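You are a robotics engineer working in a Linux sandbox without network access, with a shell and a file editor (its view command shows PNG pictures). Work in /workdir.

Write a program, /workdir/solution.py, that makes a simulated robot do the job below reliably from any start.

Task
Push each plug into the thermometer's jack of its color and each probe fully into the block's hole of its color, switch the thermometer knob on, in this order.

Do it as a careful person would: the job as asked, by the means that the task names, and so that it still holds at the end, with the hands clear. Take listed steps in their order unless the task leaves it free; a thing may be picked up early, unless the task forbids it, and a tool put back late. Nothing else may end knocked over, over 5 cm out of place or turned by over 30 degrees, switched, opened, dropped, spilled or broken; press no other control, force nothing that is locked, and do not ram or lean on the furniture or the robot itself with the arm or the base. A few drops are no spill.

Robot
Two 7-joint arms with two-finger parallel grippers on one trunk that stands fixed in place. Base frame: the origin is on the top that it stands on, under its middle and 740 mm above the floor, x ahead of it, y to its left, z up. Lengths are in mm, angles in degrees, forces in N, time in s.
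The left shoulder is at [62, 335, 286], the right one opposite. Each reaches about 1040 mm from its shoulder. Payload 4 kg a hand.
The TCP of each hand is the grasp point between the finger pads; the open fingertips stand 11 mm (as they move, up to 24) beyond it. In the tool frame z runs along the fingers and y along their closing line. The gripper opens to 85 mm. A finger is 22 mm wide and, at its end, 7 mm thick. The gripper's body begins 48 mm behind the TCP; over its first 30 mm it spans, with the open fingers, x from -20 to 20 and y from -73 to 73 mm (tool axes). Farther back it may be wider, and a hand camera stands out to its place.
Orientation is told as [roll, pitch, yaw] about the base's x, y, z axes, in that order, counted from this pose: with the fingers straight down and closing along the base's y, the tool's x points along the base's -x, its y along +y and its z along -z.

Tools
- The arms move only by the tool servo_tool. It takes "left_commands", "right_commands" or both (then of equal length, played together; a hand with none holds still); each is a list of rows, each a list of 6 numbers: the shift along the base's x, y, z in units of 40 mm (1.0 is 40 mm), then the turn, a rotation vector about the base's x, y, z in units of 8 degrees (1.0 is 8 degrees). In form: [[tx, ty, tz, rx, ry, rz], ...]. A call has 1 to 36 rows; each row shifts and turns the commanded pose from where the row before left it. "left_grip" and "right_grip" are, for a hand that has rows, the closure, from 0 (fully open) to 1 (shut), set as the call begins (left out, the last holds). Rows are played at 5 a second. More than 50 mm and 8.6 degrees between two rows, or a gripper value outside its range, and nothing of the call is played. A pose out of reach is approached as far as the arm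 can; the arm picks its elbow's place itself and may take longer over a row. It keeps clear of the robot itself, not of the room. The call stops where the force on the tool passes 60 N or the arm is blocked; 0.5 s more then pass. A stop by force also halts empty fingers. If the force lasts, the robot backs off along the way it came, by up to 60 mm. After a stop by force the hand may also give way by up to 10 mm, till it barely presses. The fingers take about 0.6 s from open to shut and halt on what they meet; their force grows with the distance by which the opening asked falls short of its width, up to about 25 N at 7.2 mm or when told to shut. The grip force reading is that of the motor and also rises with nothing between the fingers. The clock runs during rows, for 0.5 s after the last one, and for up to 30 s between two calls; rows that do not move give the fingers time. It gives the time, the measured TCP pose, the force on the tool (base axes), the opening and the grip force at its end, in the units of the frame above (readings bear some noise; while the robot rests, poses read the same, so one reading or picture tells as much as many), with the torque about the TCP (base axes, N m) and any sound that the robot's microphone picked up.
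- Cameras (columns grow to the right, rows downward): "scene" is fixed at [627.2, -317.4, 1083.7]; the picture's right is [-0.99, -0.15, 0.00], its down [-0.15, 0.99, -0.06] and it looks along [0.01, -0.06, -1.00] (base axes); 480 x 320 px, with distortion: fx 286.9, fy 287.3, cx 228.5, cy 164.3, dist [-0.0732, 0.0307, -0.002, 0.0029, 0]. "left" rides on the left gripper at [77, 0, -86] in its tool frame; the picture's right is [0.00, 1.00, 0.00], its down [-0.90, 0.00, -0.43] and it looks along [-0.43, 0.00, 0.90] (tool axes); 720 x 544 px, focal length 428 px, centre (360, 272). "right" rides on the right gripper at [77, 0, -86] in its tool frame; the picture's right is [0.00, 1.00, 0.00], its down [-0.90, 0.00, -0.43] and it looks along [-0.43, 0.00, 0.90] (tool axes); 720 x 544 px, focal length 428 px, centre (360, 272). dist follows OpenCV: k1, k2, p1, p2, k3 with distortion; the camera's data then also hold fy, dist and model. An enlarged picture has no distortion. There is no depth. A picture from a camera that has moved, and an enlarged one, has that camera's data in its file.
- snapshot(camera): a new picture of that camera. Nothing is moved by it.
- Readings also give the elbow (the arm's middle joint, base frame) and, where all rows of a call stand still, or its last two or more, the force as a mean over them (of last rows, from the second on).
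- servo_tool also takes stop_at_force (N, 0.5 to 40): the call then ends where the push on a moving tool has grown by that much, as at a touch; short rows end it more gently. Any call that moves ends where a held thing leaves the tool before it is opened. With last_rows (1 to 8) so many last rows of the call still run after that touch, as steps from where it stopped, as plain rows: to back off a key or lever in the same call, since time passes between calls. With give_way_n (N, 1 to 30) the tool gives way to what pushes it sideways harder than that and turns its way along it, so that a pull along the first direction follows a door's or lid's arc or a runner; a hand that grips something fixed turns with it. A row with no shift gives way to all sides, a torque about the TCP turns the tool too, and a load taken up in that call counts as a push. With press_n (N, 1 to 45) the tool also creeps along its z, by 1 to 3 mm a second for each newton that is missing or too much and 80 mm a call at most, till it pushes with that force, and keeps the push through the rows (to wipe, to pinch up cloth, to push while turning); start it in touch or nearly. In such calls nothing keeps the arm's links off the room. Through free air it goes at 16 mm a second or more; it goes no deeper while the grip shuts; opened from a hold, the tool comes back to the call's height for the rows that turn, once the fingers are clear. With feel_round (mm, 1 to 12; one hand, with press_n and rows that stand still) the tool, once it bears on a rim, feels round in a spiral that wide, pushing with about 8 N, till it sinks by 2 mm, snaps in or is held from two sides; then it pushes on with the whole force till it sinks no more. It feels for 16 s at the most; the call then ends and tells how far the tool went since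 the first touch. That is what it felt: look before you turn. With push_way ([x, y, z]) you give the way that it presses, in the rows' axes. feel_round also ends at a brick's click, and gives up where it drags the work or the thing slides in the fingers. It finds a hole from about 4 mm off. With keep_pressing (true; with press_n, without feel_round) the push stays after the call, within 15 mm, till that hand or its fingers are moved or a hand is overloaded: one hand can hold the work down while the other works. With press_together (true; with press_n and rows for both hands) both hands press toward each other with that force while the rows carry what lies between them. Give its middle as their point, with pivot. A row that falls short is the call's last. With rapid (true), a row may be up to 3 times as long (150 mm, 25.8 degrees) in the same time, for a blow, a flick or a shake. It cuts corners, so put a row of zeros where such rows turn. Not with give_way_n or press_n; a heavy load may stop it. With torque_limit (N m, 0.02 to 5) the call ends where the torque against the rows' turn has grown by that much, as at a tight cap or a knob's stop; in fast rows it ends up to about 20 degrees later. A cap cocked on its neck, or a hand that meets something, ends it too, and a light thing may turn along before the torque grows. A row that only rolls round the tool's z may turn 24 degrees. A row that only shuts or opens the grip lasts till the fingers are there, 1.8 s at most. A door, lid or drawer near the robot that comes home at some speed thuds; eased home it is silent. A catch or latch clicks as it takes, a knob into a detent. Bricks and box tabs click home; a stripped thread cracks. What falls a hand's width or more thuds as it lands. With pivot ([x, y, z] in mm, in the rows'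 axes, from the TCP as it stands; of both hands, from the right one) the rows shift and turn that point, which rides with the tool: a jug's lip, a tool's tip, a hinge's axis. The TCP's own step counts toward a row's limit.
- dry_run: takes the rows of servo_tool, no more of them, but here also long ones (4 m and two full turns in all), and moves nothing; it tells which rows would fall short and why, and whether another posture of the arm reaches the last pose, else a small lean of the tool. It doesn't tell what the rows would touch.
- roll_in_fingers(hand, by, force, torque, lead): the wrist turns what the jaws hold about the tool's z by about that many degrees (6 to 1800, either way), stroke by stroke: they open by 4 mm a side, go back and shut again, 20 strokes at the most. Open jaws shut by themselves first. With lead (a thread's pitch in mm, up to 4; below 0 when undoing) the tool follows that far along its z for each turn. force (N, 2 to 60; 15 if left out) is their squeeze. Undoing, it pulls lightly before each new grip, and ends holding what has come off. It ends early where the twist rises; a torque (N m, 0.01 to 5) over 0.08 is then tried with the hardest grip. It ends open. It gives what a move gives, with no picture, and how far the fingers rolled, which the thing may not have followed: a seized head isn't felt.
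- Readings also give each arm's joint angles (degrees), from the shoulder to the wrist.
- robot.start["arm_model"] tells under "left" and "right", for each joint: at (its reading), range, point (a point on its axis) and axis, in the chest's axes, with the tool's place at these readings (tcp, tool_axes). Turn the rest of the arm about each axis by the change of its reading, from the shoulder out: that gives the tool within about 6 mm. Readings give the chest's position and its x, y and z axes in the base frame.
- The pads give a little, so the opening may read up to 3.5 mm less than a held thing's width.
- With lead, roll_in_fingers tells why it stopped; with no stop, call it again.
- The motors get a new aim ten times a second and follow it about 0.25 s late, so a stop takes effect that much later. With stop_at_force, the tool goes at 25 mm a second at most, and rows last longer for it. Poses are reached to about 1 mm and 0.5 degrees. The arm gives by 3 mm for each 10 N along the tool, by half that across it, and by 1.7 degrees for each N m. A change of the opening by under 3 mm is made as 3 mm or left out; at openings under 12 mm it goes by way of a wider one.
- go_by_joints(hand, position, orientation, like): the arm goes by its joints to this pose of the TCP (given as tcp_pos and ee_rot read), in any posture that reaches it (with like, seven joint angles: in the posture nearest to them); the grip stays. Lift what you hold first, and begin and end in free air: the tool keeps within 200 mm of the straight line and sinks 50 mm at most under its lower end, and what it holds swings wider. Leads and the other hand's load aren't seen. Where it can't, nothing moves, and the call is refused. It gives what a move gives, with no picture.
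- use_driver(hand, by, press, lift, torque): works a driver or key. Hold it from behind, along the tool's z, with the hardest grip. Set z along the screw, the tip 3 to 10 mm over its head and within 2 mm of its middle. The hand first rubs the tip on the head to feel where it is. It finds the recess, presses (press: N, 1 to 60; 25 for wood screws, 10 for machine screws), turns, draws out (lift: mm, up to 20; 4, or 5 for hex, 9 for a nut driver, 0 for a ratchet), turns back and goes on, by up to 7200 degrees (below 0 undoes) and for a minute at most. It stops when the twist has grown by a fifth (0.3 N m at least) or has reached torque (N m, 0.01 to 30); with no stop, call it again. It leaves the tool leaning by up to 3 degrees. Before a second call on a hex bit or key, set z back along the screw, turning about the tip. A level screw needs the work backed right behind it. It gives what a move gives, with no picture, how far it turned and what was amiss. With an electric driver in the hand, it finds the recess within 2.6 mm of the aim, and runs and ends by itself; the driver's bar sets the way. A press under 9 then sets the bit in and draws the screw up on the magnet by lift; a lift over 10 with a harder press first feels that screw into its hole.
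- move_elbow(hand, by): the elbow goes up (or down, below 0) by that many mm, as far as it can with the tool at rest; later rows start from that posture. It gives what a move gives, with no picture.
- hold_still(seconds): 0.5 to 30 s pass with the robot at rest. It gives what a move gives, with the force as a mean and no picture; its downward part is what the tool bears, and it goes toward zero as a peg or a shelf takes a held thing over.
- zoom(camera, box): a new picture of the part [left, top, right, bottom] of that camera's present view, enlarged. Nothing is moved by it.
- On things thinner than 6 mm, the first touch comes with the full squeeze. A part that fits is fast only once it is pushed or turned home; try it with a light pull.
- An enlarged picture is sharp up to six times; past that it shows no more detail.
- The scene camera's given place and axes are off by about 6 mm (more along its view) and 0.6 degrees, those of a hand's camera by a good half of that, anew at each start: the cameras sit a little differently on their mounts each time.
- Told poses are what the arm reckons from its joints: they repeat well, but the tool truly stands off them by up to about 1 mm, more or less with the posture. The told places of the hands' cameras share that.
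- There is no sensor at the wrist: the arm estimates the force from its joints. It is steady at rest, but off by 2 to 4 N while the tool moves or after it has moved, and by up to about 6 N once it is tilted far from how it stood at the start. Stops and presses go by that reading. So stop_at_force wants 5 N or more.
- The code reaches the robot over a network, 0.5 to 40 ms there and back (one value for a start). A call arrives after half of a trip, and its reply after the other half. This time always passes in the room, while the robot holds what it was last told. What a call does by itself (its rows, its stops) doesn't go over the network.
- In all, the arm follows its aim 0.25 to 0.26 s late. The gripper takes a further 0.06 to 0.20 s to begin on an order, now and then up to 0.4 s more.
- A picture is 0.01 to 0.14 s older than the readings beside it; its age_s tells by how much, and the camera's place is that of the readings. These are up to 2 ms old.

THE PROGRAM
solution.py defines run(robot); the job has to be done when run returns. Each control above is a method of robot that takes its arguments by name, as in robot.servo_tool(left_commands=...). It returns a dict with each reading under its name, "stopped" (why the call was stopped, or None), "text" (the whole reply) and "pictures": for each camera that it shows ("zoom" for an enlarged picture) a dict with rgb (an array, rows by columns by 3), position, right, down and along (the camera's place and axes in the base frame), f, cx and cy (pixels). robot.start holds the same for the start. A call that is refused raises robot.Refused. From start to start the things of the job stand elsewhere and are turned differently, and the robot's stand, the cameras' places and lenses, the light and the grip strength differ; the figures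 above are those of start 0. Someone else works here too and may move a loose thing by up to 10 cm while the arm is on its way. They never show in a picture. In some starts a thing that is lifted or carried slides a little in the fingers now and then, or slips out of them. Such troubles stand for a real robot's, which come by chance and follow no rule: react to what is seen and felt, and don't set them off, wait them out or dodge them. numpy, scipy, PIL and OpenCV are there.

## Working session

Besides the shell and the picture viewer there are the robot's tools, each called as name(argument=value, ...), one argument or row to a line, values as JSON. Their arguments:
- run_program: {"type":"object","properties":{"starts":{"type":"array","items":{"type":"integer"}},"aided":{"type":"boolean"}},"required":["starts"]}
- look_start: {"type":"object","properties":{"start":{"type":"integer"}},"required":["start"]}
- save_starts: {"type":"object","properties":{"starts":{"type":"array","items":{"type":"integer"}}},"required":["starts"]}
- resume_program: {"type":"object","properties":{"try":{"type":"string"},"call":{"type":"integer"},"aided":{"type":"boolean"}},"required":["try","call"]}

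Start 0 reads:
t: 0.0
left_tcp_pos: [459.6, 5.1, 356.9]
left_ee_rot: [0.1, 0.1, -0.1]
left_force: [0.0, 0.0, 0.0]
left_torque: [0.0, 0.0, 0.0]
left_grip_width: 85.1
left_gripper_force: 0.2
left_joint angles: [21.4, 32.6, -36.1, 58.4, 18.6, 94.2, 128.4]
left_elbow: [271.0, 254.1, 642.1]
right_tcp_pos: [408.4, -548.4, 357.6]
right_ee_rot: [-0.1, 0.0, 0.1]
right_force: [0.0, 0.0, 0.0]
right_torque: [0.0, 0.0, 0.0]
right_grip_width: 85.1
right_gripper_force: 0.1
right_joint angles: [-7.9, 14.2, 32.4, 82.5, -7.5, 85.4, -139.8]
right_elbow: [165.0, -351.0, 692.8]
chest position: [0.1, 0.1, 285.8]
chest axes: [[1.0, 0.0, 0.0], [0.0, 1.0, 0.0], [0.0, 0.0, 1.0]]
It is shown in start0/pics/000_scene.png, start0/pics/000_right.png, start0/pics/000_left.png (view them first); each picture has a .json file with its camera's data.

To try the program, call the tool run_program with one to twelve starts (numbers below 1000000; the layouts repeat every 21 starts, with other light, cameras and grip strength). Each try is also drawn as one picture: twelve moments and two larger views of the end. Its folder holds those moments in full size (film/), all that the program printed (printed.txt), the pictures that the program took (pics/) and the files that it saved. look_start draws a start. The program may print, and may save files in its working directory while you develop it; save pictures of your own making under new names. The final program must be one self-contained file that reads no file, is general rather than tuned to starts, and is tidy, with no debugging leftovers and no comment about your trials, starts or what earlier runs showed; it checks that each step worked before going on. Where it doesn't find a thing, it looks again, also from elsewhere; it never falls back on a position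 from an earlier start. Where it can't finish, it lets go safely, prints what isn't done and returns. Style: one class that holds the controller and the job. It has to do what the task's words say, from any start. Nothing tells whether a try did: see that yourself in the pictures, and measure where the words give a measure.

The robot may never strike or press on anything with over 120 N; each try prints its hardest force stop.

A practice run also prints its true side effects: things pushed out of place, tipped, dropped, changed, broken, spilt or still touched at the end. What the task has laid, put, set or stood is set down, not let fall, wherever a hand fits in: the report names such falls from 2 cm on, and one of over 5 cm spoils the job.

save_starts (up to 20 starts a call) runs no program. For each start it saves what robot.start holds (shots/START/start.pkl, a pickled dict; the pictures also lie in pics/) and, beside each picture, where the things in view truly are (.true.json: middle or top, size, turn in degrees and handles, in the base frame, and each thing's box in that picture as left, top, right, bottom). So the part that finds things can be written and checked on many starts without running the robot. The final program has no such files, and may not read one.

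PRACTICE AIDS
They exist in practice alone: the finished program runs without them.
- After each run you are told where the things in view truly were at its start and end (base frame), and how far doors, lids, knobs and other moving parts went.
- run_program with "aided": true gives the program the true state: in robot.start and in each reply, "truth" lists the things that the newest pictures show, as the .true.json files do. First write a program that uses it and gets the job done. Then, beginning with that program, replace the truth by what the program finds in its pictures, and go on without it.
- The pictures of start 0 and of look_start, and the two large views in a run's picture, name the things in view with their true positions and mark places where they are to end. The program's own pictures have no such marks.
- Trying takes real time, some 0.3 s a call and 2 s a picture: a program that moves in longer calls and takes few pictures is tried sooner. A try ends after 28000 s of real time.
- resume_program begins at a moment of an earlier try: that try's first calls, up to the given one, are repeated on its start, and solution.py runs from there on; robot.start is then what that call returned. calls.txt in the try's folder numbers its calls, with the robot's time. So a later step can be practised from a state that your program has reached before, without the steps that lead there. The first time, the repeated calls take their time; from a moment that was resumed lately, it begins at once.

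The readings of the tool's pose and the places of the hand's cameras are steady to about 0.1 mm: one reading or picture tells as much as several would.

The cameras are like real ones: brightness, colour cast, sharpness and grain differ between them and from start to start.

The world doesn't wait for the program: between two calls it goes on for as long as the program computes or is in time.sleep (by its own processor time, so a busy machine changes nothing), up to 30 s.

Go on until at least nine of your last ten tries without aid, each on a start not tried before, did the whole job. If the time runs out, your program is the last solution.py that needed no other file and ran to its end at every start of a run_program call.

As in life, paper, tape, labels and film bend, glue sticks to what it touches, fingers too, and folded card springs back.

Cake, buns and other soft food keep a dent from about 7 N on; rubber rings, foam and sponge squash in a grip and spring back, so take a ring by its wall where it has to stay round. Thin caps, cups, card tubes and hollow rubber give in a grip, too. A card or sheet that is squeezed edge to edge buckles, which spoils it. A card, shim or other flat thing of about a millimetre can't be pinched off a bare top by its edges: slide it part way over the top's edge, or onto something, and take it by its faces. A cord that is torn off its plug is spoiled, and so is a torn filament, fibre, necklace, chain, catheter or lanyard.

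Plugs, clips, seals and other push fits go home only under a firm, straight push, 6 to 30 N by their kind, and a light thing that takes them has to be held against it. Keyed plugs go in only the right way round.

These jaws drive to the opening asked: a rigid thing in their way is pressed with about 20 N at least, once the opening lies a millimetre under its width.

```bash
cd /workdir; ls -laR . | head -50; cat start0/pics/*.json
```

```text
.:
total 16
drwxr-xr-x  4 agent agent 4096 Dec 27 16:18 .
drwxr-xr-x 22 root  root  4096 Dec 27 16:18 ..
drwxr-xr-x  2 agent agent 4096 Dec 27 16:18 pics
drwxr-xr-x  3 agent agent 4096 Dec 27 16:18 start0

./pics:
total 8
drwxr-xr-x 2 agent agent 4096 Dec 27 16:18 .
drwxr-xr-x 4 agent agent 4096 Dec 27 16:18 ..

./start0:
total 12
drwxr-xr-x 3 agent agent 4096 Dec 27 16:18 .
drwxr-xr-x 4 agent agent 4096 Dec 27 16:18 ..
drwxr-xr-x 2 agent agent 4096 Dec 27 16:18 pics

./start0/pics:
total 1348
drwxr-xr-x 2 agent agent   4096 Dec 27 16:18 .
drwxr-xr-x 3 agent agent   4096 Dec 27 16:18 ..
-rw-r--r-- 1 agent agent    188 Jan  1  1970 000_left.json
-rw-r--r-- 1 agent agent 562833 Jan  1  1970 000_left.png
-rw-r--r-- 1 agent agent    195 Jan  1  1970 000_right.json
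-rw-r--r-- 1 agent agent 548187 Jan  1  1970 000_right.png
-rw-r--r-- 1 agent agent    275 Jan  1  1970 000_scene.json
-rw-r--r-- 1 agent agent 241851 Jan  1  1970 000_scene.png
{"position": [383.3, 4.7, 443.7], "right": [0.0006, 1.0, 0.0022], "down": [0.9027, -0.0015, 0.4303], "along": [0.4303, 0.0018, -0.9027], "f": 428.1, "cx": 360.0, "cy": 272.0, "age_s": 0.1}{"position": [331.7, -548.3, 443.7], "right": [-0.0021, 1.0, -0.0016], "down": [0.9022, 0.0026, 0.4313], "along": [0.4313, -0.0005, -0.9022], "f": 428.1, "cx": 360.0, "cy": 272.0, "age_s": 0.111}{"position": [627.2, -317.4, 1083.7], "right": [-0.989, -0.1482, 0.0], "down": [-0.1479, 0.9871, -0.0615], "along": [0.0091, -0.0608, -0.9981], "f": 286.9, "cx": 228.5, "cy": 164.3, "fy": 287.3, "dist": [-0.0732, 0.0307, -0.002, 0.0029, 0], "model": "radial", "age_s": 0.124}
```

View /workdir/start0/pics/000_scene.png

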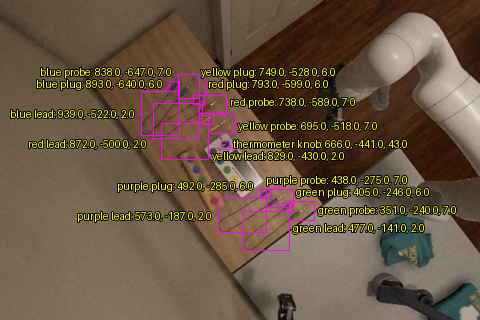

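View /workdir/start0/pics/000_right.png

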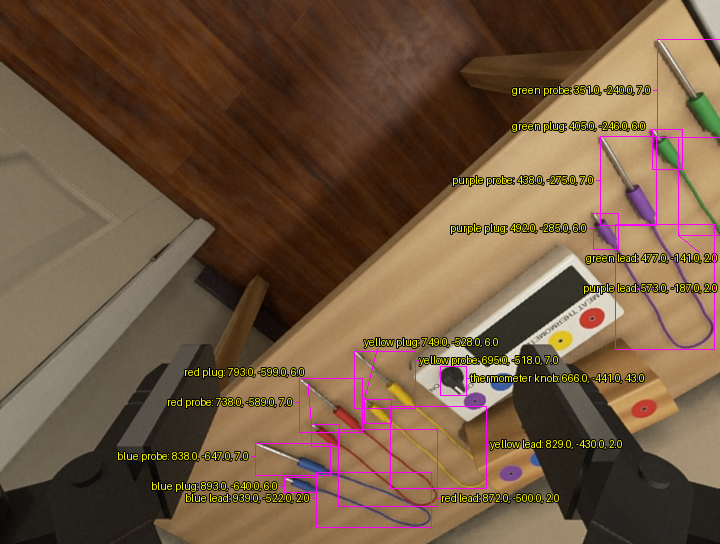

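View /workdir/start0/pics/000_left.png

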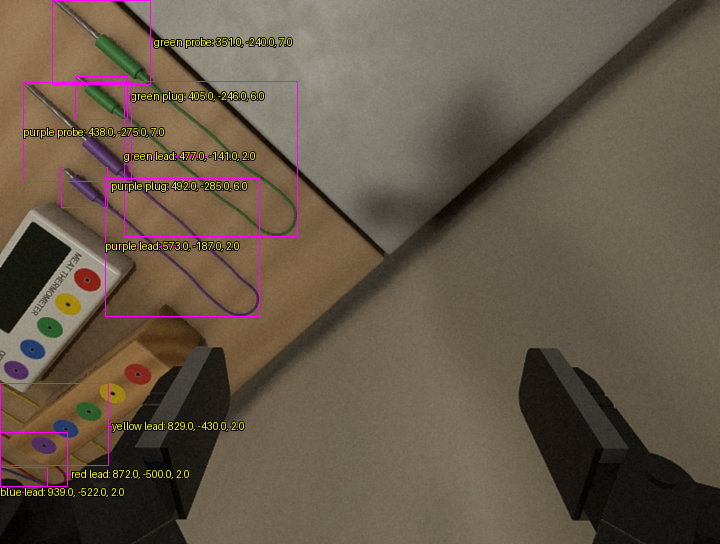

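save_starts(
  starts=[0,1,2,3,4,5,6,7,8,9,10,11,12,13,14,15,16,17,18,19],
)

```text
shots/0: start.pkl, pics/000_scene.true.json, pics/000_right.true.json, pics/000_left.true.json
shots/1: start.pkl, pics/000_scene.true.json, pics/000_right.true.json, pics/000_left.true.json
shots/2: start.pkl, pics/000_scene.true.json, pics/000_right.true.json, pics/000_left.true.json
shots/3: start.pkl, pics/000_scene.true.json, pics/000_right.true.json, pics/000_left.true.json
shots/4: start.pkl, pics/000_scene.true.json, pics/000_right.true.json, pics/000_left.true.json
shots/5: start.pkl, pics/000_scene.true.json, pics/000_right.true.json, pics/000_left.true.json
shots/6: start.pkl, pics/000_scene.true.json, pics/000_right.true.json, pics/000_left.true.json
shots/7: start.pkl, pics/000_scene.true.json, pics/000_right.true.json, pics/000_left.true.json
shots/8: start.pkl, pics/000_scene.true.json, pics/000_right.true.json, pics/000_left.true.json
shots/9: start.pkl, pics/000_scene.true.json, pics/000_right.true.json, pics/000_left.true.json
shots/10: start.pkl, pics/000_scene.true.json, pics/000_right.true.json, pics/000_left.true.json
shots/11: start.pkl, pics/000_scene.true.json, pics/000_right.true.json, pics/000_left.true.json
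shots/12: start.pkl, pics/000_scene.true.json, pics/000_right.true.json, pics/000_left.true.json
shots/13: start.pkl, pics/000_scene.true.json, pics/000_right.true.json, pics/000_left.true.json
shots/14: start.pkl, pics/000_scene.true.json, pics/000_right.true.json, pics/000_left.true.json
shots/15: start.pkl, pics/000_scene.true.json, pics/000_right.true.json, pics/000_left.true.json
shots/16: start.pkl, pics/000_scene.true.json, pics/000_right.true.json, pics/000_left.true.json
shots/17: start.pkl, pics/000_scene.true.json, pics/000_right.true.json, pics/000_left.true.json
shots/18: start.pkl, pics/000_scene.true.json, pics/000_right.true.json, pics/000_left.true.json
shots/19: start.pkl, pics/000_scene.true.json, pics/000_right.true.json, pics/000_left.true.json
```

```bash
cd /workdir; nproc; free -g; python3 -c "import numpy, scipy, cv2, PIL, sys; print(sys.version, numpy.__version__, scipy.__version__, cv2.__version__, PIL.__version__)"; pip list 2>/dev/null | head -50
```

```text
2
               total        used        free      shared  buff/cache   available
Mem:               3           0           3           0           0           3
Swap:              0           0           0
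3.13.15 (main, Aug  5 2026, 12:25:43) [GCC 15.3.0] 2.3.5 1.16.1 4.12.0 12.3.0
```

save_starts(
  starts=[20,21,22,23,24,25,26,27,28,29,30,31,32,33,34,35,36,37,38,39],
)

```text
shots/20: start.pkl, pics/000_scene.true.json, pics/000_right.true.json, pics/000_left.true.json
shots/21: start.pkl, pics/000_scene.true.json, pics/000_right.true.json, pics/000_left.true.json
shots/22: start.pkl, pics/000_scene.true.json, pics/000_right.true.json, pics/000_left.true.json
shots/23: start.pkl, pics/000_scene.true.json, pics/000_right.true.json, pics/000_left.true.json
shots/24: start.pkl, pics/000_scene.true.json, pics/000_right.true.json, pics/000_left.true.json
shots/25: start.pkl, pics/000_scene.true.json, pics/000_right.true.json, pics/000_left.true.json
shots/26: start.pkl, pics/000_scene.true.json, pics/000_right.true.json, pics/000_left.true.json
shots/27: start.pkl, pics/000_scene.true.json, pics/000_right.true.json, pics/000_left.true.json
shots/28: start.pkl, pics/000_scene.true.json, pics/000_right.true.json, pics/000_left.true.json
shots/29: start.pkl, pics/000_scene.true.json, pics/000_right.true.json, pics/000_left.true.json
shots/30: start.pkl, pics/000_scene.true.json, pics/000_right.true.json, pics/000_left.true.json
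shots/31: start.pkl, pics/000_scene.true.json, pics/000_right.true.json, pics/000_left.true.json
shots/32: start.pkl, pics/000_scene.true.json, pics/000_right.true.json, pics/000_left.true.json
shots/33: start.pkl, pics/000_scene.true.json, pics/000_right.true.json, pics/000_left.true.json
shots/34: start.pkl, pics/000_scene.true.json, pics/000_right.true.json, pics/000_left.true.json
shots/35: start.pkl, pics/000_scene.true.json, pics/000_right.true.json, pics/000_left.true.json
shots/36: start.pkl, pics/000_scene.true.json, pics/000_right.true.json, pics/000_left.true.json
shots/37: start.pkl, pics/000_scene.true.json, pics/000_right.true.json, pics/000_left.true.json
shots/38: start.pkl, pics/000_scene.true.json, pics/000_right.true.json, pics/000_left.true.json
shots/39: start.pkl, pics/000_scene.true.json, pics/000_right.true.json, pics/000_left.true.json
```

```bash
cd /workdir; ls shots/0 shots/0/pics; cat shots/0/pics/000_scene.true.json; python3 -c "
import pickle
d=pickle.load(open('shots/0/start.pkl','rb'))
for k,v in d.items():
    if k=='pictures':
        for c,p in v.items(): print(c,{a:(b if a!='rgb' else b.shape) for a,b in p.items()})
    else: print(k,':',v)
"
```

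```text
shots/0:
pics
start.pkl

shots/0/pics:
000_left.json
000_left.png
000_left.true.json
000_right.json
000_right.png
000_right.true.json
000_scene.json
000_scene.png
000_scene.true.json
{"time_s": 0.0, "things": [{"name": "red lead", "centre": [872.0, -500.0, 2.0], "corners": [[811.0, -583.0, 6.0], [946.0, -455.0, 2.0], [925.0, -434.0, 2.0], [782.0, -551.0, 7.0]], "top_z": 7.0, "box": [153, 103, 199, 138]}, {"name": "red plug", "centre": [793.0, -599.0, 6.0], "size": [12.0, 12.0, 52.0], "yaw": -49.0, "tilt": 90, "foot_top_z": [-1.0, 13.0], "box": [193, 95, 204, 104]}, {"name": "red probe", "centre": [738.0, -589.0, 7.0], "size": [14.0, 14.0, 120.0], "yaw": -49.0, "tilt": 90, "foot_top_z": [-1.0, 15.0], "box": [199, 95, 226, 113]}, {"name": "yellow lead", "centre": [829.0, -430.0, 2.0], "corners": [[767.0, -512.0, 6.0], [904.0, -385.0, 2.0], [882.0, -360.0, 2.0], [738.0, -480.0, 7.0]], "top_z": 7.0, "box": [161, 123, 208, 159]}, {"name": "yellow plug", "centre": [749.0, -528.0, 6.0], "size": [12.0, 12.0, 52.0], "yaw": -48.0, "tilt": 90, "foot_top_z": [0.0, 12.0], "box": [201, 115, 213, 124]}, {"name": "yellow probe", "centre": [695.0, -518.0, 7.0], "size": [14.0, 14.0, 120.0], "yaw": -48.0, "tilt": 90, "foot_top_z": [-1.0, 15.0], "box": [208, 115, 234, 133]}, {"name": "green lead", "centre": [477.0, -141.0, 2.0], "corners": [[391.0, -198.0, 7.0], [422.0, -228.0, 6.0], [546.0, -90.0, 2.0], [521.0, -68.0, 2.0]], "top_z": 7.0, "box": [243, 211, 289, 250]}, {"name": "green plug", "centre": [405.0, -246.0, 6.0], "size": [12.0, 12.0, 52.0], "yaw": -44.0, "tilt": 90, "foot_top_z": [0.0, 12.0], "box": [282, 203, 292, 211]}, {"name": "green probe", "centre": [351.0, -240.0, 7.0], "size": [14.0, 14.0, 120.0], "yaw": -44.0, "tilt": 90, "foot_top_z": [-1.0, 15.0], "box": [289, 201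, 314, 220]}, {"name": "blue lead", "centre": [939.0, -522.0, 2.0], "corners": [[868.0, -597.0, 7.0], [905.0, -619.0, 6.0], [996.0, -456.0, 2.0], [972.0, -440.0, 2.0]], "top_z": 7.0, "box": [141, 91, 179, 135]}, {"name": "blue plug", "centre": [893.0, -640.0, 6.0], "size": [12.0, 12.0, 52.0], "yaw": -31.0, "tilt": 90, "foot_top_z": [0.0, 12.0], "box": [169, 81, 179, 91]}, {"name": "blue probe", "centre": [838.0, -647.0, 7.0], "size": [14.0, 14.0, 120.0], "yaw": -31.0, "tilt": 90, "foot_top_z": [-1.0, 15.0], "box": [178, 74, 199, 98]}, {"name": "purple lead", "centre": [573.0, -187.0, 2.0], "corners": [[510.0, -269.0, 6.0], [649.0, -144.0, 2.0], [627.0, -119.0, 2.0], [482.0, -237.0, 7.0]], "top_z": 7.0, "box": [218, 197, 266, 232]}, {"name": "purple plug", "centre": [492.0, -285.0, 6.0], "size": [12.0, 12.0, 52.0], "yaw": -49.0, "tilt": 90, "foot_top_z": [0.0, 12.0], "box": [260, 189, 271, 198]}, {"name": "purple probe", "centre": [438.0, -275.0, 7.0], "size": [14.0, 14.0, 120.0], "yaw": -49.0, "tilt": 90, "foot_top_z": [-1.0, 15.0], "box": [266, 189, 293, 207]}, {"name": "thermometer knob", "centre": [666.0, -441.0, 43.0], "moves": "turns", "axis": [0.0, 0.0, -1.0], "pivot": [666.0, -441.0, 34.0], "now": 0.0, "shut_open": [0.0, 90.0], "box": [221, 141, 229, 149]}]}stopped : None
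text : t: 0.0
left_tcp_pos: [459.6, 5.1, 356.9]
left_ee_rot: [0.1, 0.1, -0.1]
left_force: [0.0, 0.0, 0.0]
left_torque: [0.0, 0.0, 0.0]
left_grip_width: 85.1
left_gripper_force: 0.2
left_joint angles: [21.4, 32.6, -36.1, 58.4, 18.6, 94.2, 128.4]
left_elbow: [271.0, 254.1, 642.1]
right_tcp_pos: [408.4, -548.4, 357.6]
right_ee_rot: [-0.1, 0.0, 0.1]
right_force: [0.0, 0.0, 0.0]
right_torque: [0.0, 0.0, 0.0]
right_grip_width: 85.1
right_gripper_force: 0.1
right_joint angles: [-7.9, 14.2, 32.4, 82.5, -7.5, 85.4, -139.8]
right_elbow: [165.0, -351.0, 692.8]
chest position: [0.1, 0.1, 285.8]
chest axes: [[1.0, 0.0, 0.0], [0.0, 1.0, 0.0], [0.0, 0.0, 1.0]]
t : 0.0
left_tcp_pos : [459.6, 5.1, 356.9]
left_ee_rot : [0.1, 0.1, -0.1]
left_force : [0.0, 0.0, 0.0]
left_torque : [0.0, 0.0, 0.0]
left_grip_width : 85.1
left_gripper_force : 0.2
left_joint angles : [21.4, 32.6, -36.1, 58.4, 18.6, 94.2, 128.4]
left_elbow : [271.0, 254.1, 642.1]
right_tcp_pos : [408.4, -548.4, 357.6]
right_ee_rot : [-0.1, 0.0, 0.1]
right_force : [0.0, 0.0, 0.0]
right_torque : [0.0, 0.0, 0.0]
right_grip_width : 85.1
right_gripper_force : 0.1
right_joint angles : [-7.9, 14.2, 32.4, 82.5, -7.5, 85.4, -139.8]
right_elbow : [165.0, -351.0, 692.8]
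chest position : [0.1, 0.1, 285.8]
chest axes : [[1.0, 0.0, 0.0], [0.0, 1.0, 0.0], [0.0, 0.0, 1.0]]
scene {'position': array([ 627.2, -317.4, 1083.7]), 'right': array([-0.989 , -0.1482,  0.    ]), 'down': array([-0.1479,  0.9871, -0.0615]), 'along': array([ 0.0091, -0.0608, -0.9981]), 'f': 286.9, 'cx': 228.5, 'cy': 164.3, 'fy': 287.3, 'dist': array([-0.0732,  0.0307, -0.002 ,  0.0029,  0.    ]), 'model': 'radial', 'age_s': 0.124, 'rgb': (320, 480, 3)}
right {'position': array([ 331.7, -548.3,  443.7]), 'right': array([-0.0021,  1.    , -0.0016]), 'down': array([0.9022, 0.0026, 0.4313]), 'along': array([ 4.313e-01, -5.000e-04, -9.022e-01]), 'f': 428.1, 'cx': 360.0, 'cy': 272.0, 'age_s': 0.111, 'rgb': (544, 720, 3)}
left {'position': array([383.3,   4.7, 443.7]), 'right': array([6.0e-04, 1.0e+00, 2.2e-03]), 'down': array([ 0.9027, -0.0015,  0.4303]), 'along': array([ 0.4303,  0.0018, -0.9027]), 'f': 428.1, 'cx': 360.0, 'cy': 272.0, 'age_s': 0.1, 'rgb': (544, 720, 3)}
arm_model : {'left': {'at': [21.42, 32.65, -36.15, 58.39, 18.59, 94.19, 128.39], 'range': [[-175.0, 175.0], [-126.0, 126.0], [-175.0, 175.0], [2.0, 145.0], [-175.0, 175.0], [-117.0, 117.0], [-175.0, 175.0]], 'point': [[60.0, 330.0, -128.3], [62.0, 335.0, 0.0], [169.9, 299.5, 177.2], [270.8, 254.4, 356.4], [394.9, 87.7, 373.0], [460.3, 4.7, 380.5], [459.9, 4.9, 213.0]], 'axis': [[0.0, 0.0, -1.0], [0.3652, 0.9309, 0.0], [0.5022, -0.197, 0.842], [0.7573, 0.5703, -0.3182], [0.6188, -0.7824, 0.0703], [0.7844, 0.6203, -0.0002], [-0.0019, 0.0021, -1.0]], 'slides': [False, False, False, False, False, False, False], 'tcp': [459.6, 5.2, 71.0], 'tool_axes': [[-1.0, 0.0009, 0.0019], [0.0009, 1.0, 0.0021], [-0.0019, 0.0021, -1.0]]}, 'right': {'at': [-7.89, 14.21, 32.43, 82.54, -7.48, 85.38, -139.79], 'range': [[-175.0, 175.0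], [-126.0, 126.0], [-175.0, 175.0], [2.0, 145.0], [-175.0, 175.0], [-117.0, 117.0], [-175.0, 175.0]], 'point': [[60.0, -330.0, -128.3], [59.3, -335.3, 0.0], [109.5, -348.7, 204.0], [164.7, -350.9, 407.1], [327.6, -480.0, 389.7], [408.4, -547.9, 381.3], [408.5, -548.1, 213.8]], 'axis': [[0.0, 0.0, 1.0], [0.1373, 0.9905, 0.0], [-0.2431, 0.0337, -0.9694], [0.6309, 0.7647, -0.1316], [-0.7622, 0.6425, 0.0795], [0.6444, 0.7647, -0.0019], [0.0005, 0.0021, 1.0]], 'slides': [False, False, False, False, False, False, False], 'tcp': [408.4, -548.4, 71.8], 'tool_axes': [[-1.0, -0.0016, 0.0005], [-0.0016, 1.0, -0.0021], [-0.0005, -0.0021, -1.0]]}}
```

```bash
cd /workdir; mkdir -p tmp; cat > tmp/mont.py <<'E'
import cv2, numpy as np, sys
def mont(files, cols, out, scale=1):
    ims=[cv2.imread(f) for f in files]
    ims=[cv2.resize(i,None,fx=scale,fy=scale,interpolation=cv2.INTER_AREA if scale<1 else cv2.INTER_CUBIC) for i in ims]
    h=max(i.shape[0] for i in ims); w=max(i.shape[1] for i in ims)
    rows=(len(ims)+cols-1)//cols
    M=np.zeros((rows*h,cols*w,3),np.uint8)
    for k,i in enumerate(ims):
        cv2.putText(i,files[k][-34:],(3,12),0,0.4,(0,255,255),1)
        M[k//cols*h:k//cols*h+i.shape[0],k%cols*w:k%cols*w+i.shape[1]]=i
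    cv2.imwrite(out,M)
if __name__=='__main__':
    mont(sys.argv[4:],int(sys.argv[2]),sys.argv[1],float(sys.argv[3]))
E
python3 tmp/mont.py tmp/a.png 4 1 $(for i in $(seq 0 11); do echo shots/$i/pics/000_scene.png; done)
python3 tmp/mont.py tmp/b.png 4 1 $(for i in $(seq 12 23); do echo shots/$i/pics/000_scene.png; done)
python3 - <<'E'
import json,pickle
for s in range(0,24):
    d=pickle.load(open(f'shots/{s}/start.pkl','rb'))
    T={}
    for c in ['scene','left','right']:
        for t in json.load(open(f'shots/{s}/pics/000_{c}.true.json'))['things']: T[t['name']]=t
    print(s,'L',d['left_tcp_pos'],'R',d['right_tcp_pos'],'cam',d['pictures']['scene']['position'], 'knob',T.get('thermometer knob',{}).get('centre'),T.get('thermometer knob',{}).get('shut_open'))
    print('    ',[(n.split()[0],[int(x) for x in t['centre']],t['yaw'],t['size'][1:]) for n,t in T.items() if 'probe' in n])
    print('    ',set(n for n in T if n.split()[-1] not in('probe','plug','lead','knob')))
E
```

```text
0 L [459.6, 5.1, 356.9] R [408.4, -548.4, 357.6] cam [ 627.2 -317.4 1083.7] knob [666.0, -441.0, 43.0] [0.0, 90.0]
     [('red', [738, -589, 7], -49.0, [14.0, 120.0]), ('yellow', [695, -518, 7], -48.0, [14.0, 120.0]), ('green', [351, -240, 7], -44.0, [14.0, 120.0]), ('blue', [838, -647, 7], -31.0, [14.0, 120.0]), ('purple', [438, -275, 7], -49.0, [14.0, 120.0])]
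     set()
1 L [373.3, -46.4, 332.7] R [381.1, -498.0, 349.5] cam [  443.5 -1065.9   766.7] knob [660.0, -455.0, 43.0] [0.0, 90.0]
     [('red', [732, -607, 7], -39.0, [14.0, 120.0]), ('yellow', [744, -498, 7], -27.0, [14.0, 120.0]), ('green', [450, -183, 7], -46.0, [14.0, 120.0]), ('blue', [882, -626, 7], -35.0, [14.0, 120.0]), ('purple', [450, -279, 7], -46.0, [14.0, 120.0])]
     set()
2 L [376.3, -0.4, 352.4] R [444.7, -513.8, 284.3] cam [ 450.4  -96.3 1398.7] knob [663.0, -445.0, 43.0] [0.0, 90.0]
     [('red', [782, -558, 7], -31.0, [14.0, 120.0]), ('yellow', [686, -516, 7], -49.0, [14.0, 120.0]), ('green', [429, -188, 7], -31.0, [14.0, 120.0]), ('blue', [825, -654, 7], -40.0, [14.0, 120.0]), ('purple', [425, -294, 7], -63.0, [14.0, 120.0])]
     set()
3 L [376.0, -3.4, 264.3] R [429.1, -444.3, 355.9] cam [  551.2 -1029.6   789.2] knob [641.0, -459.0, 43.0] [0.0, 90.0]
     [('red', [749, -573, 7], -46.0, [14.0, 120.0]), ('yellow', [762, -487, 7], -35.0, [14.0, 120.0]), ('green', [391, -204, 7], -48.0, [14.0, 120.0]), ('blue', [920, -556, 7], -72.0, [14.0, 120.0]), ('purple', [457, -260, 7], -41.0, [14.0, 120.0])]
     set()
4 L [458.9, -9.8, 357.2] R [178.8, -658.9, 317.8] cam [ 645.4 -286.9 1101.7] knob [654.0, -453.0, 43.0] [0.0, 90.0]
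     [('red', [738, -591, 7], -42.0, [14.0, 120.0]), ('yellow', [698, -520, 7], -36.0, [14.0, 120.0]), ('green', [382, -227, 7], -32.0, [14.0, 120.0]), ('blue', [843, -615, 7], -37.0, [14.0, 120.0]), ('purple', [429, -304, 7], -31.0, [14.0, 120.0])]
     set()
5 L [536.9, -81.5, 291.4] R [398.5, -551.7, 297.1] cam [  402.  -1058.8   730.8] knob [656.0, -459.0, 43.0] [0.0, 90.0]
     [('red', [743, -581, 7], -44.0, [14.0, 120.0]), ('yellow', [697, -524, 7], -41.0, [14.0, 120.0]), ('green', [454, -173, 7], -29.0, [14.0, 120.0]), ('blue', [883, -639, 7], -17.0, [14.0, 120.0]), ('purple', [521, -213, 7], -43.0, [14.0, 120.0])]
     set()
6 L [371.9, -54.4, 339.3] R [390.2, -538.2, 309.3] cam [  154.3 -1024.5   658.8] knob [659.0, -458.0, 43.0] [0.0, 90.0]
     [('red', [776, -549, 7], -36.0, [14.0, 120.0]), ('yellow', [708, -503, 7], -44.0, [14.0, 120.0]), ('green', [440, -191, 7], -24.0, [14.0, 120.0]), ('blue', [916, -565, 7], -64.0, [14.0, 120.0]), ('purple', [456, -278, 7], -51.0, [14.0, 120.0])]
     set()
7 L [543.7, -7.9, 333.0] R [381.7, -513.4, 313.0] cam [  429.3 -1041.1   704.9] knob [653.0, -453.0, 43.0] [0.0, 90.0]
     [('red', [758, -569, 7], -47.0, [14.0, 120.0]), ('yellow', [756, -448, 7], -48.0, [14.0, 120.0]), ('green', [452, -171, 7], -25.0, [14.0, 120.0]), ('blue', [799, -651, 7], -39.0, [14.0, 120.0]), ('purple', [454, -265, 7], -40.0, [14.0, 120.0])]
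     set()
8 L [375.3, -24.1, 272.8] R [430.7, -455.9, 353.6] cam [ 197.2 -982.5  680.6] knob [654.0, -453.0, 43.0] [0.0, 90.0]
     [('red', [768, -559, 7], -35.0, [14.0, 120.0]), ('yellow', [685, -523, 7], -45.0, [14.0, 120.0]), ('green', [381, -218, 7], -42.0, [14.0, 120.0]), ('blue', [889, -596, 7], -16.0, [14.0, 120.0]), ('purple', [440, -303, 7], -41.0, [14.0, 120.0])]
     set()
9 L [375.6, -24.2, 247.0] R [377.5, -442.0, 346.3] cam [ 580.9 -491.5 1058.2] knob [663.0, -442.0, 43.0] [0.0, 90.0]
     [('red', [810, -517, 7], -47.0, [14.0, 120.0]), ('yellow', [663, -551, 7], -34.0, [14.0, 120.0]), ('green', [378, -220, 7], -33.0, [14.0, 120.0]), ('blue', [865, -651, 7], -11.0, [14.0, 120.0]), ('purple', [423, -305, 7], -38.0, [14.0, 120.0])]
     set()
10 L [376.2, 5.2, 320.5] R [428.3, -568.3, 299.5] cam [ 833.9 -388.4 1033.5] knob [652.0, -444.0, 43.0] [0.0, 90.0]
     [('red', [721, -607, 7], -41.0, [14.0, 120.0]), ('yellow', [712, -507, 7], -35.0, [14.0, 120.0]), ('green', [399, -216, 7], -44.0, [14.0, 120.0]), ('blue', [827, -636, 7], -50.0, [14.0, 120.0]), ('purple', [427, -303, 7], -38.0, [14.0, 120.0])]
     set()
11 L [541.1, -46.3, 283.5] R [414.9, -627.2, 281.1] cam [  431.5 -1076.1   725. ] knob [644.0, -476.0, 43.0] [0.0, 90.0]
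     [('red', [768, -562, 7], -46.0, [14.0, 120.0]), ('yellow', [700, -512, 7], -46.0, [14.0, 120.0]), ('blue', [806, -679, 7], -47.0, [14.0, 120.0]), ('purple', [481, -253, 7], -45.0, [14.0, 120.0]), ('probe', [693, -294, 40], -43.0, [60.0, 80.0])]
     {'probe block'}
12 L [376.3, 1.3, 271.4] R [468.4, -480.9, 330.8] cam [ 150.  -969.5  651.5] knob [649.0, -449.0, 43.0] [0.0, 90.0]
     [('red', [750, -579, 7], -41.0, [14.0, 120.0]), ('yellow', [690, -520, 7], -41.0, [14.0, 120.0]), ('green', [409, -176, 7], -40.0, [14.0, 120.0]), ('blue', [904, -572, 7], -72.0, [14.0, 120.0]), ('purple', [453, -254, 7], -37.0, [14.0, 120.0])]
     set()
13 L [373.4, -43.5, 261.5] R [375.1, -445.1, 344.6] cam [ 471.2 -383.6 1030. ] knob [654.0, -453.0, 43.0] [0.0, 90.0]
     [('red', [775, -554, 7], -48.0, [14.0, 120.0]), ('yellow', [713, -499, 7], -34.0, [14.0, 120.0]), ('green', [484, -155, 7], -18.0, [14.0, 120.0]), ('blue', [819, -632, 7], -47.0, [14.0, 120.0]), ('purple', [457, -271, 7], -40.0, [14.0, 120.0])]
     set()
14 L [453.8, -77.1, 357.4] R [466.6, -587.8, 257.9] cam [ 638.8 -419.3 1043.9] knob [651.0, -460.0, 43.0] [0.0, 90.0]
     [('red', [819, -531, 7], -41.0, [14.0, 120.0]), ('yellow', [686, -571, 7], -69.0, [14.0, 120.0]), ('green', [427, -184, 7], -46.0, [14.0, 120.0]), ('blue', [803, -621, 7], -46.0, [14.0, 120.0]), ('purple', [513, -230, 7], -45.0, [14.0, 120.0])]
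     set()
15 L [375.9, -20.8, 342.4] R [401.4, -481.9, 303.2] cam [  252.  -1049.4   679.8] knob [658.0, -453.0, 43.0] [0.0, 90.0]
     [('red', [816, -539, 7], -41.0, [14.0, 120.0]), ('yellow', [728, -503, 7], -53.0, [14.0, 120.0]), ('green', [392, -232, 7], -20.0, [14.0, 120.0]), ('blue', [863, -642, 7], -34.0, [14.0, 120.0]), ('purple', [467, -260, 7], -37.0, [14.0, 120.0])]
     set()
16 L [376.6, 5.8, 253.9] R [444.5, -502.2, 348.8] cam [ 594.7 -928.5  847.2] knob [667.0, -441.0, 43.0] [0.0, 90.0]
     [('red', [822, -516, 7], -42.0, [14.0, 120.0]), ('yellow', [692, -569, 7], -58.0, [14.0, 120.0]), ('green', [380, -226, 7], -34.0, [14.0, 120.0]), ('blue', [835, -625, 7], -13.0, [14.0, 120.0]), ('purple', [425, -303, 7], -47.0, [14.0, 120.0])]
     set()
17 L [375.4, -23.1, 276.0] R [417.8, -562.0, 291.8] cam [  358.9 -1110.1   615.4] knob [663.0, -443.0, 43.0] [0.0, 90.0]
     [('red', [797, -540, 7], -38.0, [14.0, 120.0]), ('yellow', [718, -498, 7], -33.0, [14.0, 120.0]), ('green', [469, -142, 7], -60.0, [14.0, 120.0]), ('blue', [853, -634, 7], -24.0, [14.0, 120.0]), ('purple', [415, -293, 7], -30.0, [14.0, 120.0])]
     set()
18 L [372.8, -48.8, 278.1] R [447.2, -604.5, 271.9] cam [  459.8 -1056.8   725.4] knob [629.0, -479.0, 43.0] [0.0, 90.0]
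     [('red', [753, -567, 7], -43.0, [14.0, 120.0]), ('yellow', [685, -523, 7], -45.0, [14.0, 120.0]), ('green', [461, -141, 7], -42.0, [14.0, 120.0]), ('blue', [872, -626, 7], -23.0, [14.0, 120.0]), ('purple', [411, -271, 7], -62.0, [14.0, 120.0])]
     set()
19 L [453.0, -77.8, 313.9] R [442.9, -452.9, 249.9] cam [  546.5 -1036.4   685.1] knob [636.0, -467.0, 43.0] [0.0, 90.0]
     [('red', [758, -581, 7], -46.0, [14.0, 120.0]), ('yellow', [699, -547, 7], -21.0, [14.0, 120.0]), ('green', [464, -160, 7], -32.0, [14.0, 120.0]), ('blue', [810, -649, 7], -36.0, [14.0, 120.0]), ('purple', [456, -263, 7], -27.0, [14.0, 120.0])]
     set()
20 L [371.7, -59.1, 255.4] R [447.4, -548.2, 292.6] cam [  460.7 -1090.4   671.5] knob [658.0, -456.0, 43.0] [0.0, 90.0]
     [('red', [742, -584, 7], -48.0, [14.0, 120.0]), ('yellow', [762, -482, 7], -21.0, [14.0, 120.0]), ('green', [385, -215, 7], -35.0, [14.0, 120.0]), ('blue', [797, -676, 7], -56.0, [14.0, 120.0]), ('purple', [457, -276, 7], -30.0, [14.0, 120.0])]
     set()
21 L [540.9, -52.7, 319.8] R [424.2, -549.5, 250.3] cam [  452.4 -1053.8   734.7] knob [666.0, -441.0, 43.0] [0.0, 90.0]
     [('red', [738, -589, 7], -49.0, [14.0, 120.0]), ('yellow', [695, -518, 7], -48.0, [14.0, 120.0]), ('green', [351, -240, 7], -44.0, [14.0, 120.0]), ('blue', [838, -647, 7], -31.0, [14.0, 120.0]), ('purple', [438, -275, 7], -49.0, [14.0, 120.0])]
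     set()
22 L [539.1, -69.4, 288.5] R [440.5, -446.3, 322.2] cam [ 658.  -260.1 1039.4] knob [660.0, -455.0, 43.0] [0.0, 90.0]
     [('red', [732, -607, 7], -39.0, [14.0, 120.0]), ('yellow', [744, -498, 7], -27.0, [14.0, 120.0]), ('green', [450, -183, 7], -46.0, [14.0, 120.0]), ('blue', [882, -626, 7], -35.0, [14.0, 120.0]), ('purple', [450, -279, 7], -46.0, [14.0, 120.0])]
     set()
23 L [542.7, -27.0, 296.7] R [451.4, -497.6, 315.5] cam [ 138.8 -936.1  628.4] knob [663.0, -445.0, 43.0] [0.0, 90.0]
     [('red', [782, -558, 7], -31.0, [14.0, 120.0]), ('yellow', [686, -516, 7], -49.0, [14.0, 120.0]), ('green', [429, -188, 7], -31.0, [14.0, 120.0]), ('blue', [825, -654, 7], -40.0, [14.0, 120.0]), ('purple', [425, -294, 7], -63.0, [14.0, 120.0])]
     set()
```

View /workdir/tmp/a.png

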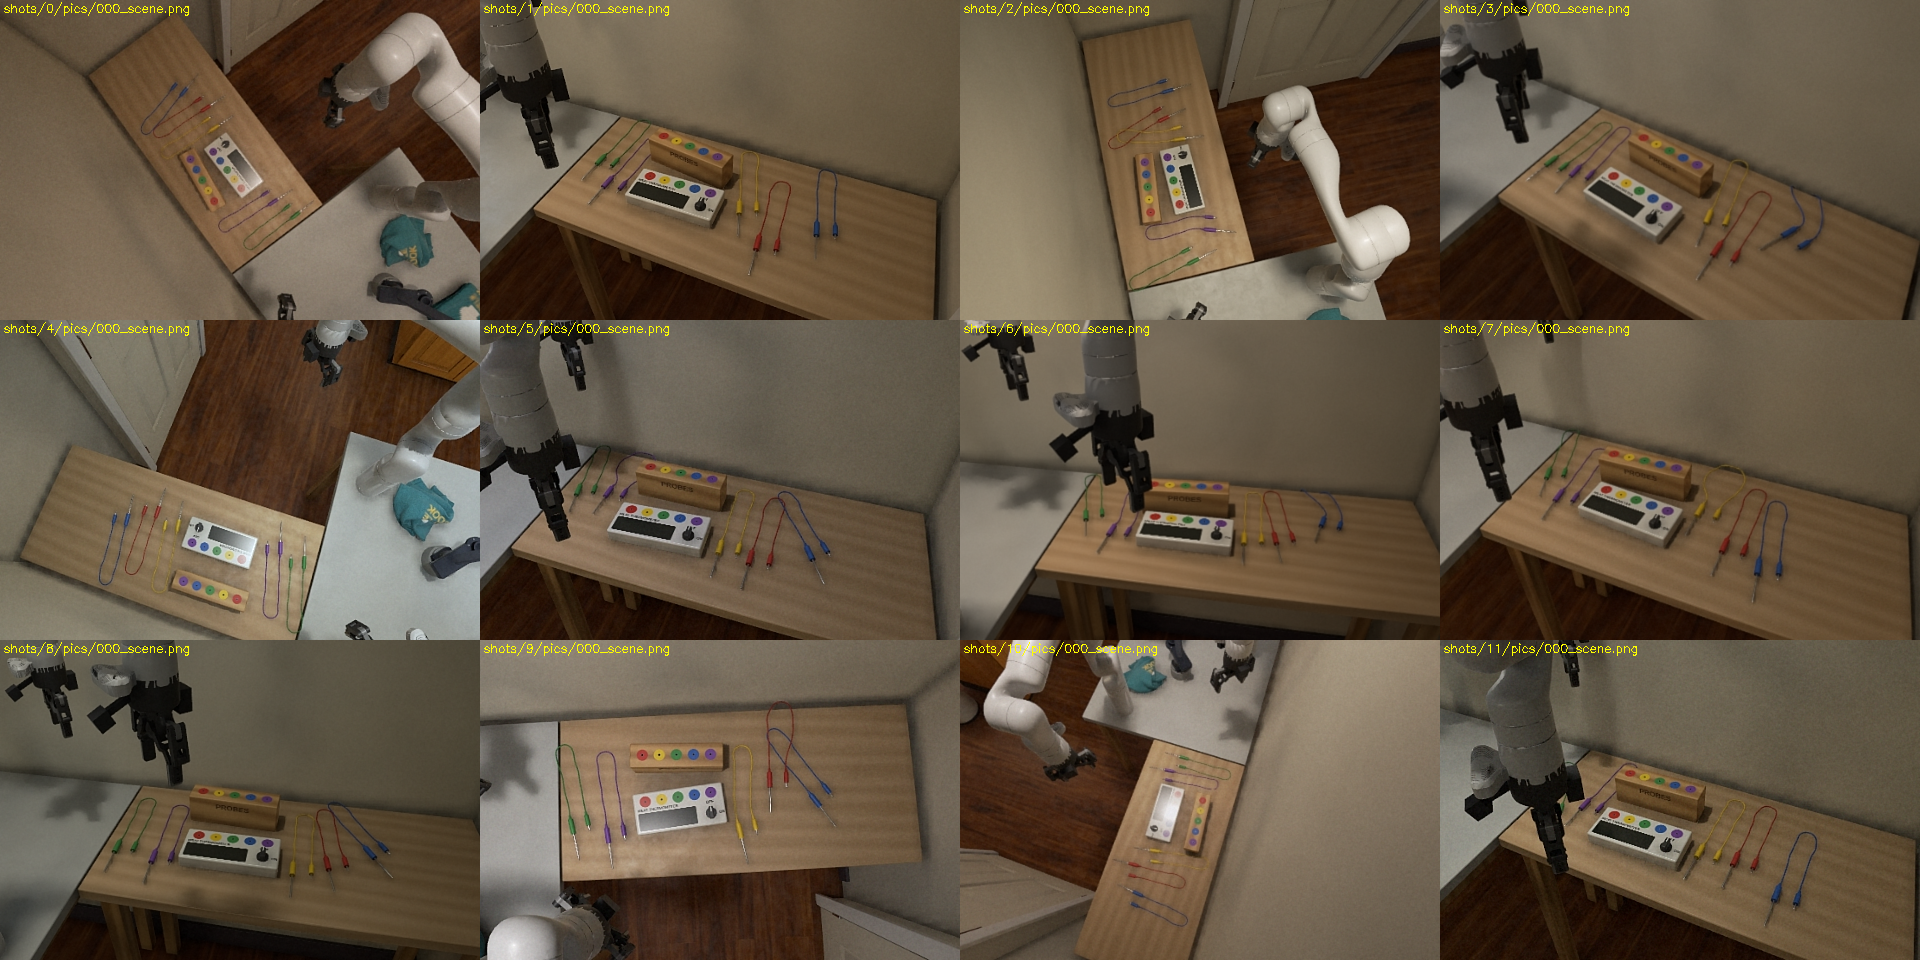

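View /workdir/tmp/b.png

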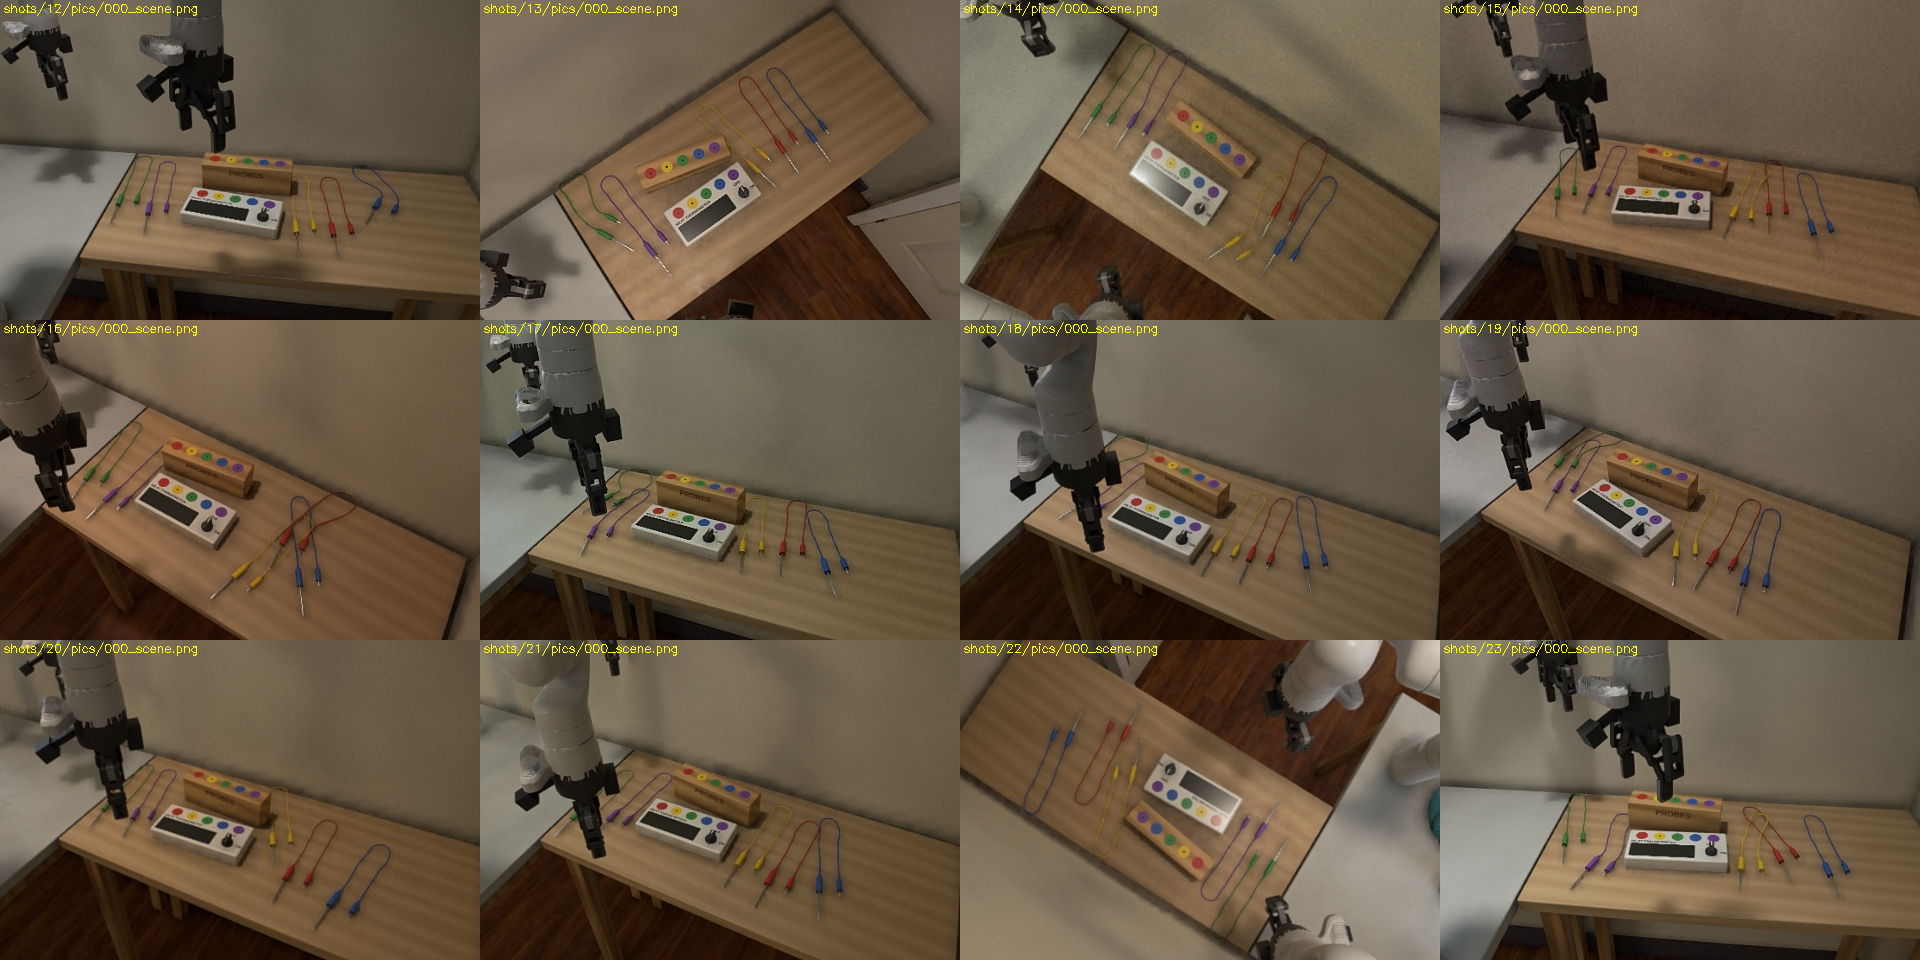

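```bash
cd /workdir; cat > solution.py <<'E'
import numpy as np, os, sys, time, pickle
from scipy.spatial.transform import Rotation as Rot
R0=np.diag([-1.,1,-1])
def rot_of(e): return Rot.from_euler('xyz',e,degrees=True).as_matrix()@R0
def eul_of(R): return Rot.from_matrix(R@R0).as_euler('xyz',degrees=True)
def run(robot):
    print(os.getcwd(), os.listdir('.'), os.path.exists('/workdir/tmp'), [m for m in dir(robot) if not m.startswith('_')])
    st={'r':robot.start}
    print(robot.start.get('truth'))
    def move(p,R,**kw):
        r=st['r']; p0=np.array(r['right_tcp_pos']); Ra=rot_of(r['right_ee_rot'])
        d=np.array(p)-p0; w=Rot.from_matrix(R@Ra.T).as_rotvec(degrees=True)
        n=int(max(1,np.ceil(np.linalg.norm(d)/30),np.ceil(np.linalg.norm(w)/7)))
        t=time.time()
        r=robot.servo_tool(right_commands=[list(d/n/40)+list(w/n/8)]*n,**kw)
        st['r']=r
        print('move',n,round(time.time()-t,2),r['stopped'],r['right_tcp_pos'],r['right_ee_rot'],r['right_joint angles'],list(r.get('pictures',{})))
        return r
    r=move([520,-450,250],rot_of([0,0,48]))
    print(r['text']); print(r.keys())
    r=robot.snapshot(camera='right'); print(r['text']); print(r.keys()); print(r.get('truth'))
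    r=move([600,-400,170],rot_of([0,0,48]))
    robot.snapshot(camera='right')
    r=robot.zoom(camera='right',box=[240,150,480,330]); print(r['text'],{k:v for k,v in r['pictures']['zoom'].items() if k!='rgb'},r['pictures']['zoom']['rgb'].shape)
    r=move([440,-280,90],rot_of([0,0,48]))
    robot.snapshot(camera='right')
    r=move([440,-280,200],rot_of([0,0,48]))
    r=move([450,-500,100],Rot.from_rotvec(-60*np.array([-np.sin(np.radians(48)),np.cos(np.radians(48)),0]),degrees=True).as_matrix()@rot_of([0,0,48])) if False else r
    r=robot.dry_run(right_commands=[[(900-440)/40,(-640+280)/40,-150/40,0,0,0]]); print(r['text'])
    r=robot.zoom(camera='scene',box=[130,60,330,260])
E
```

```text
(no output)
```

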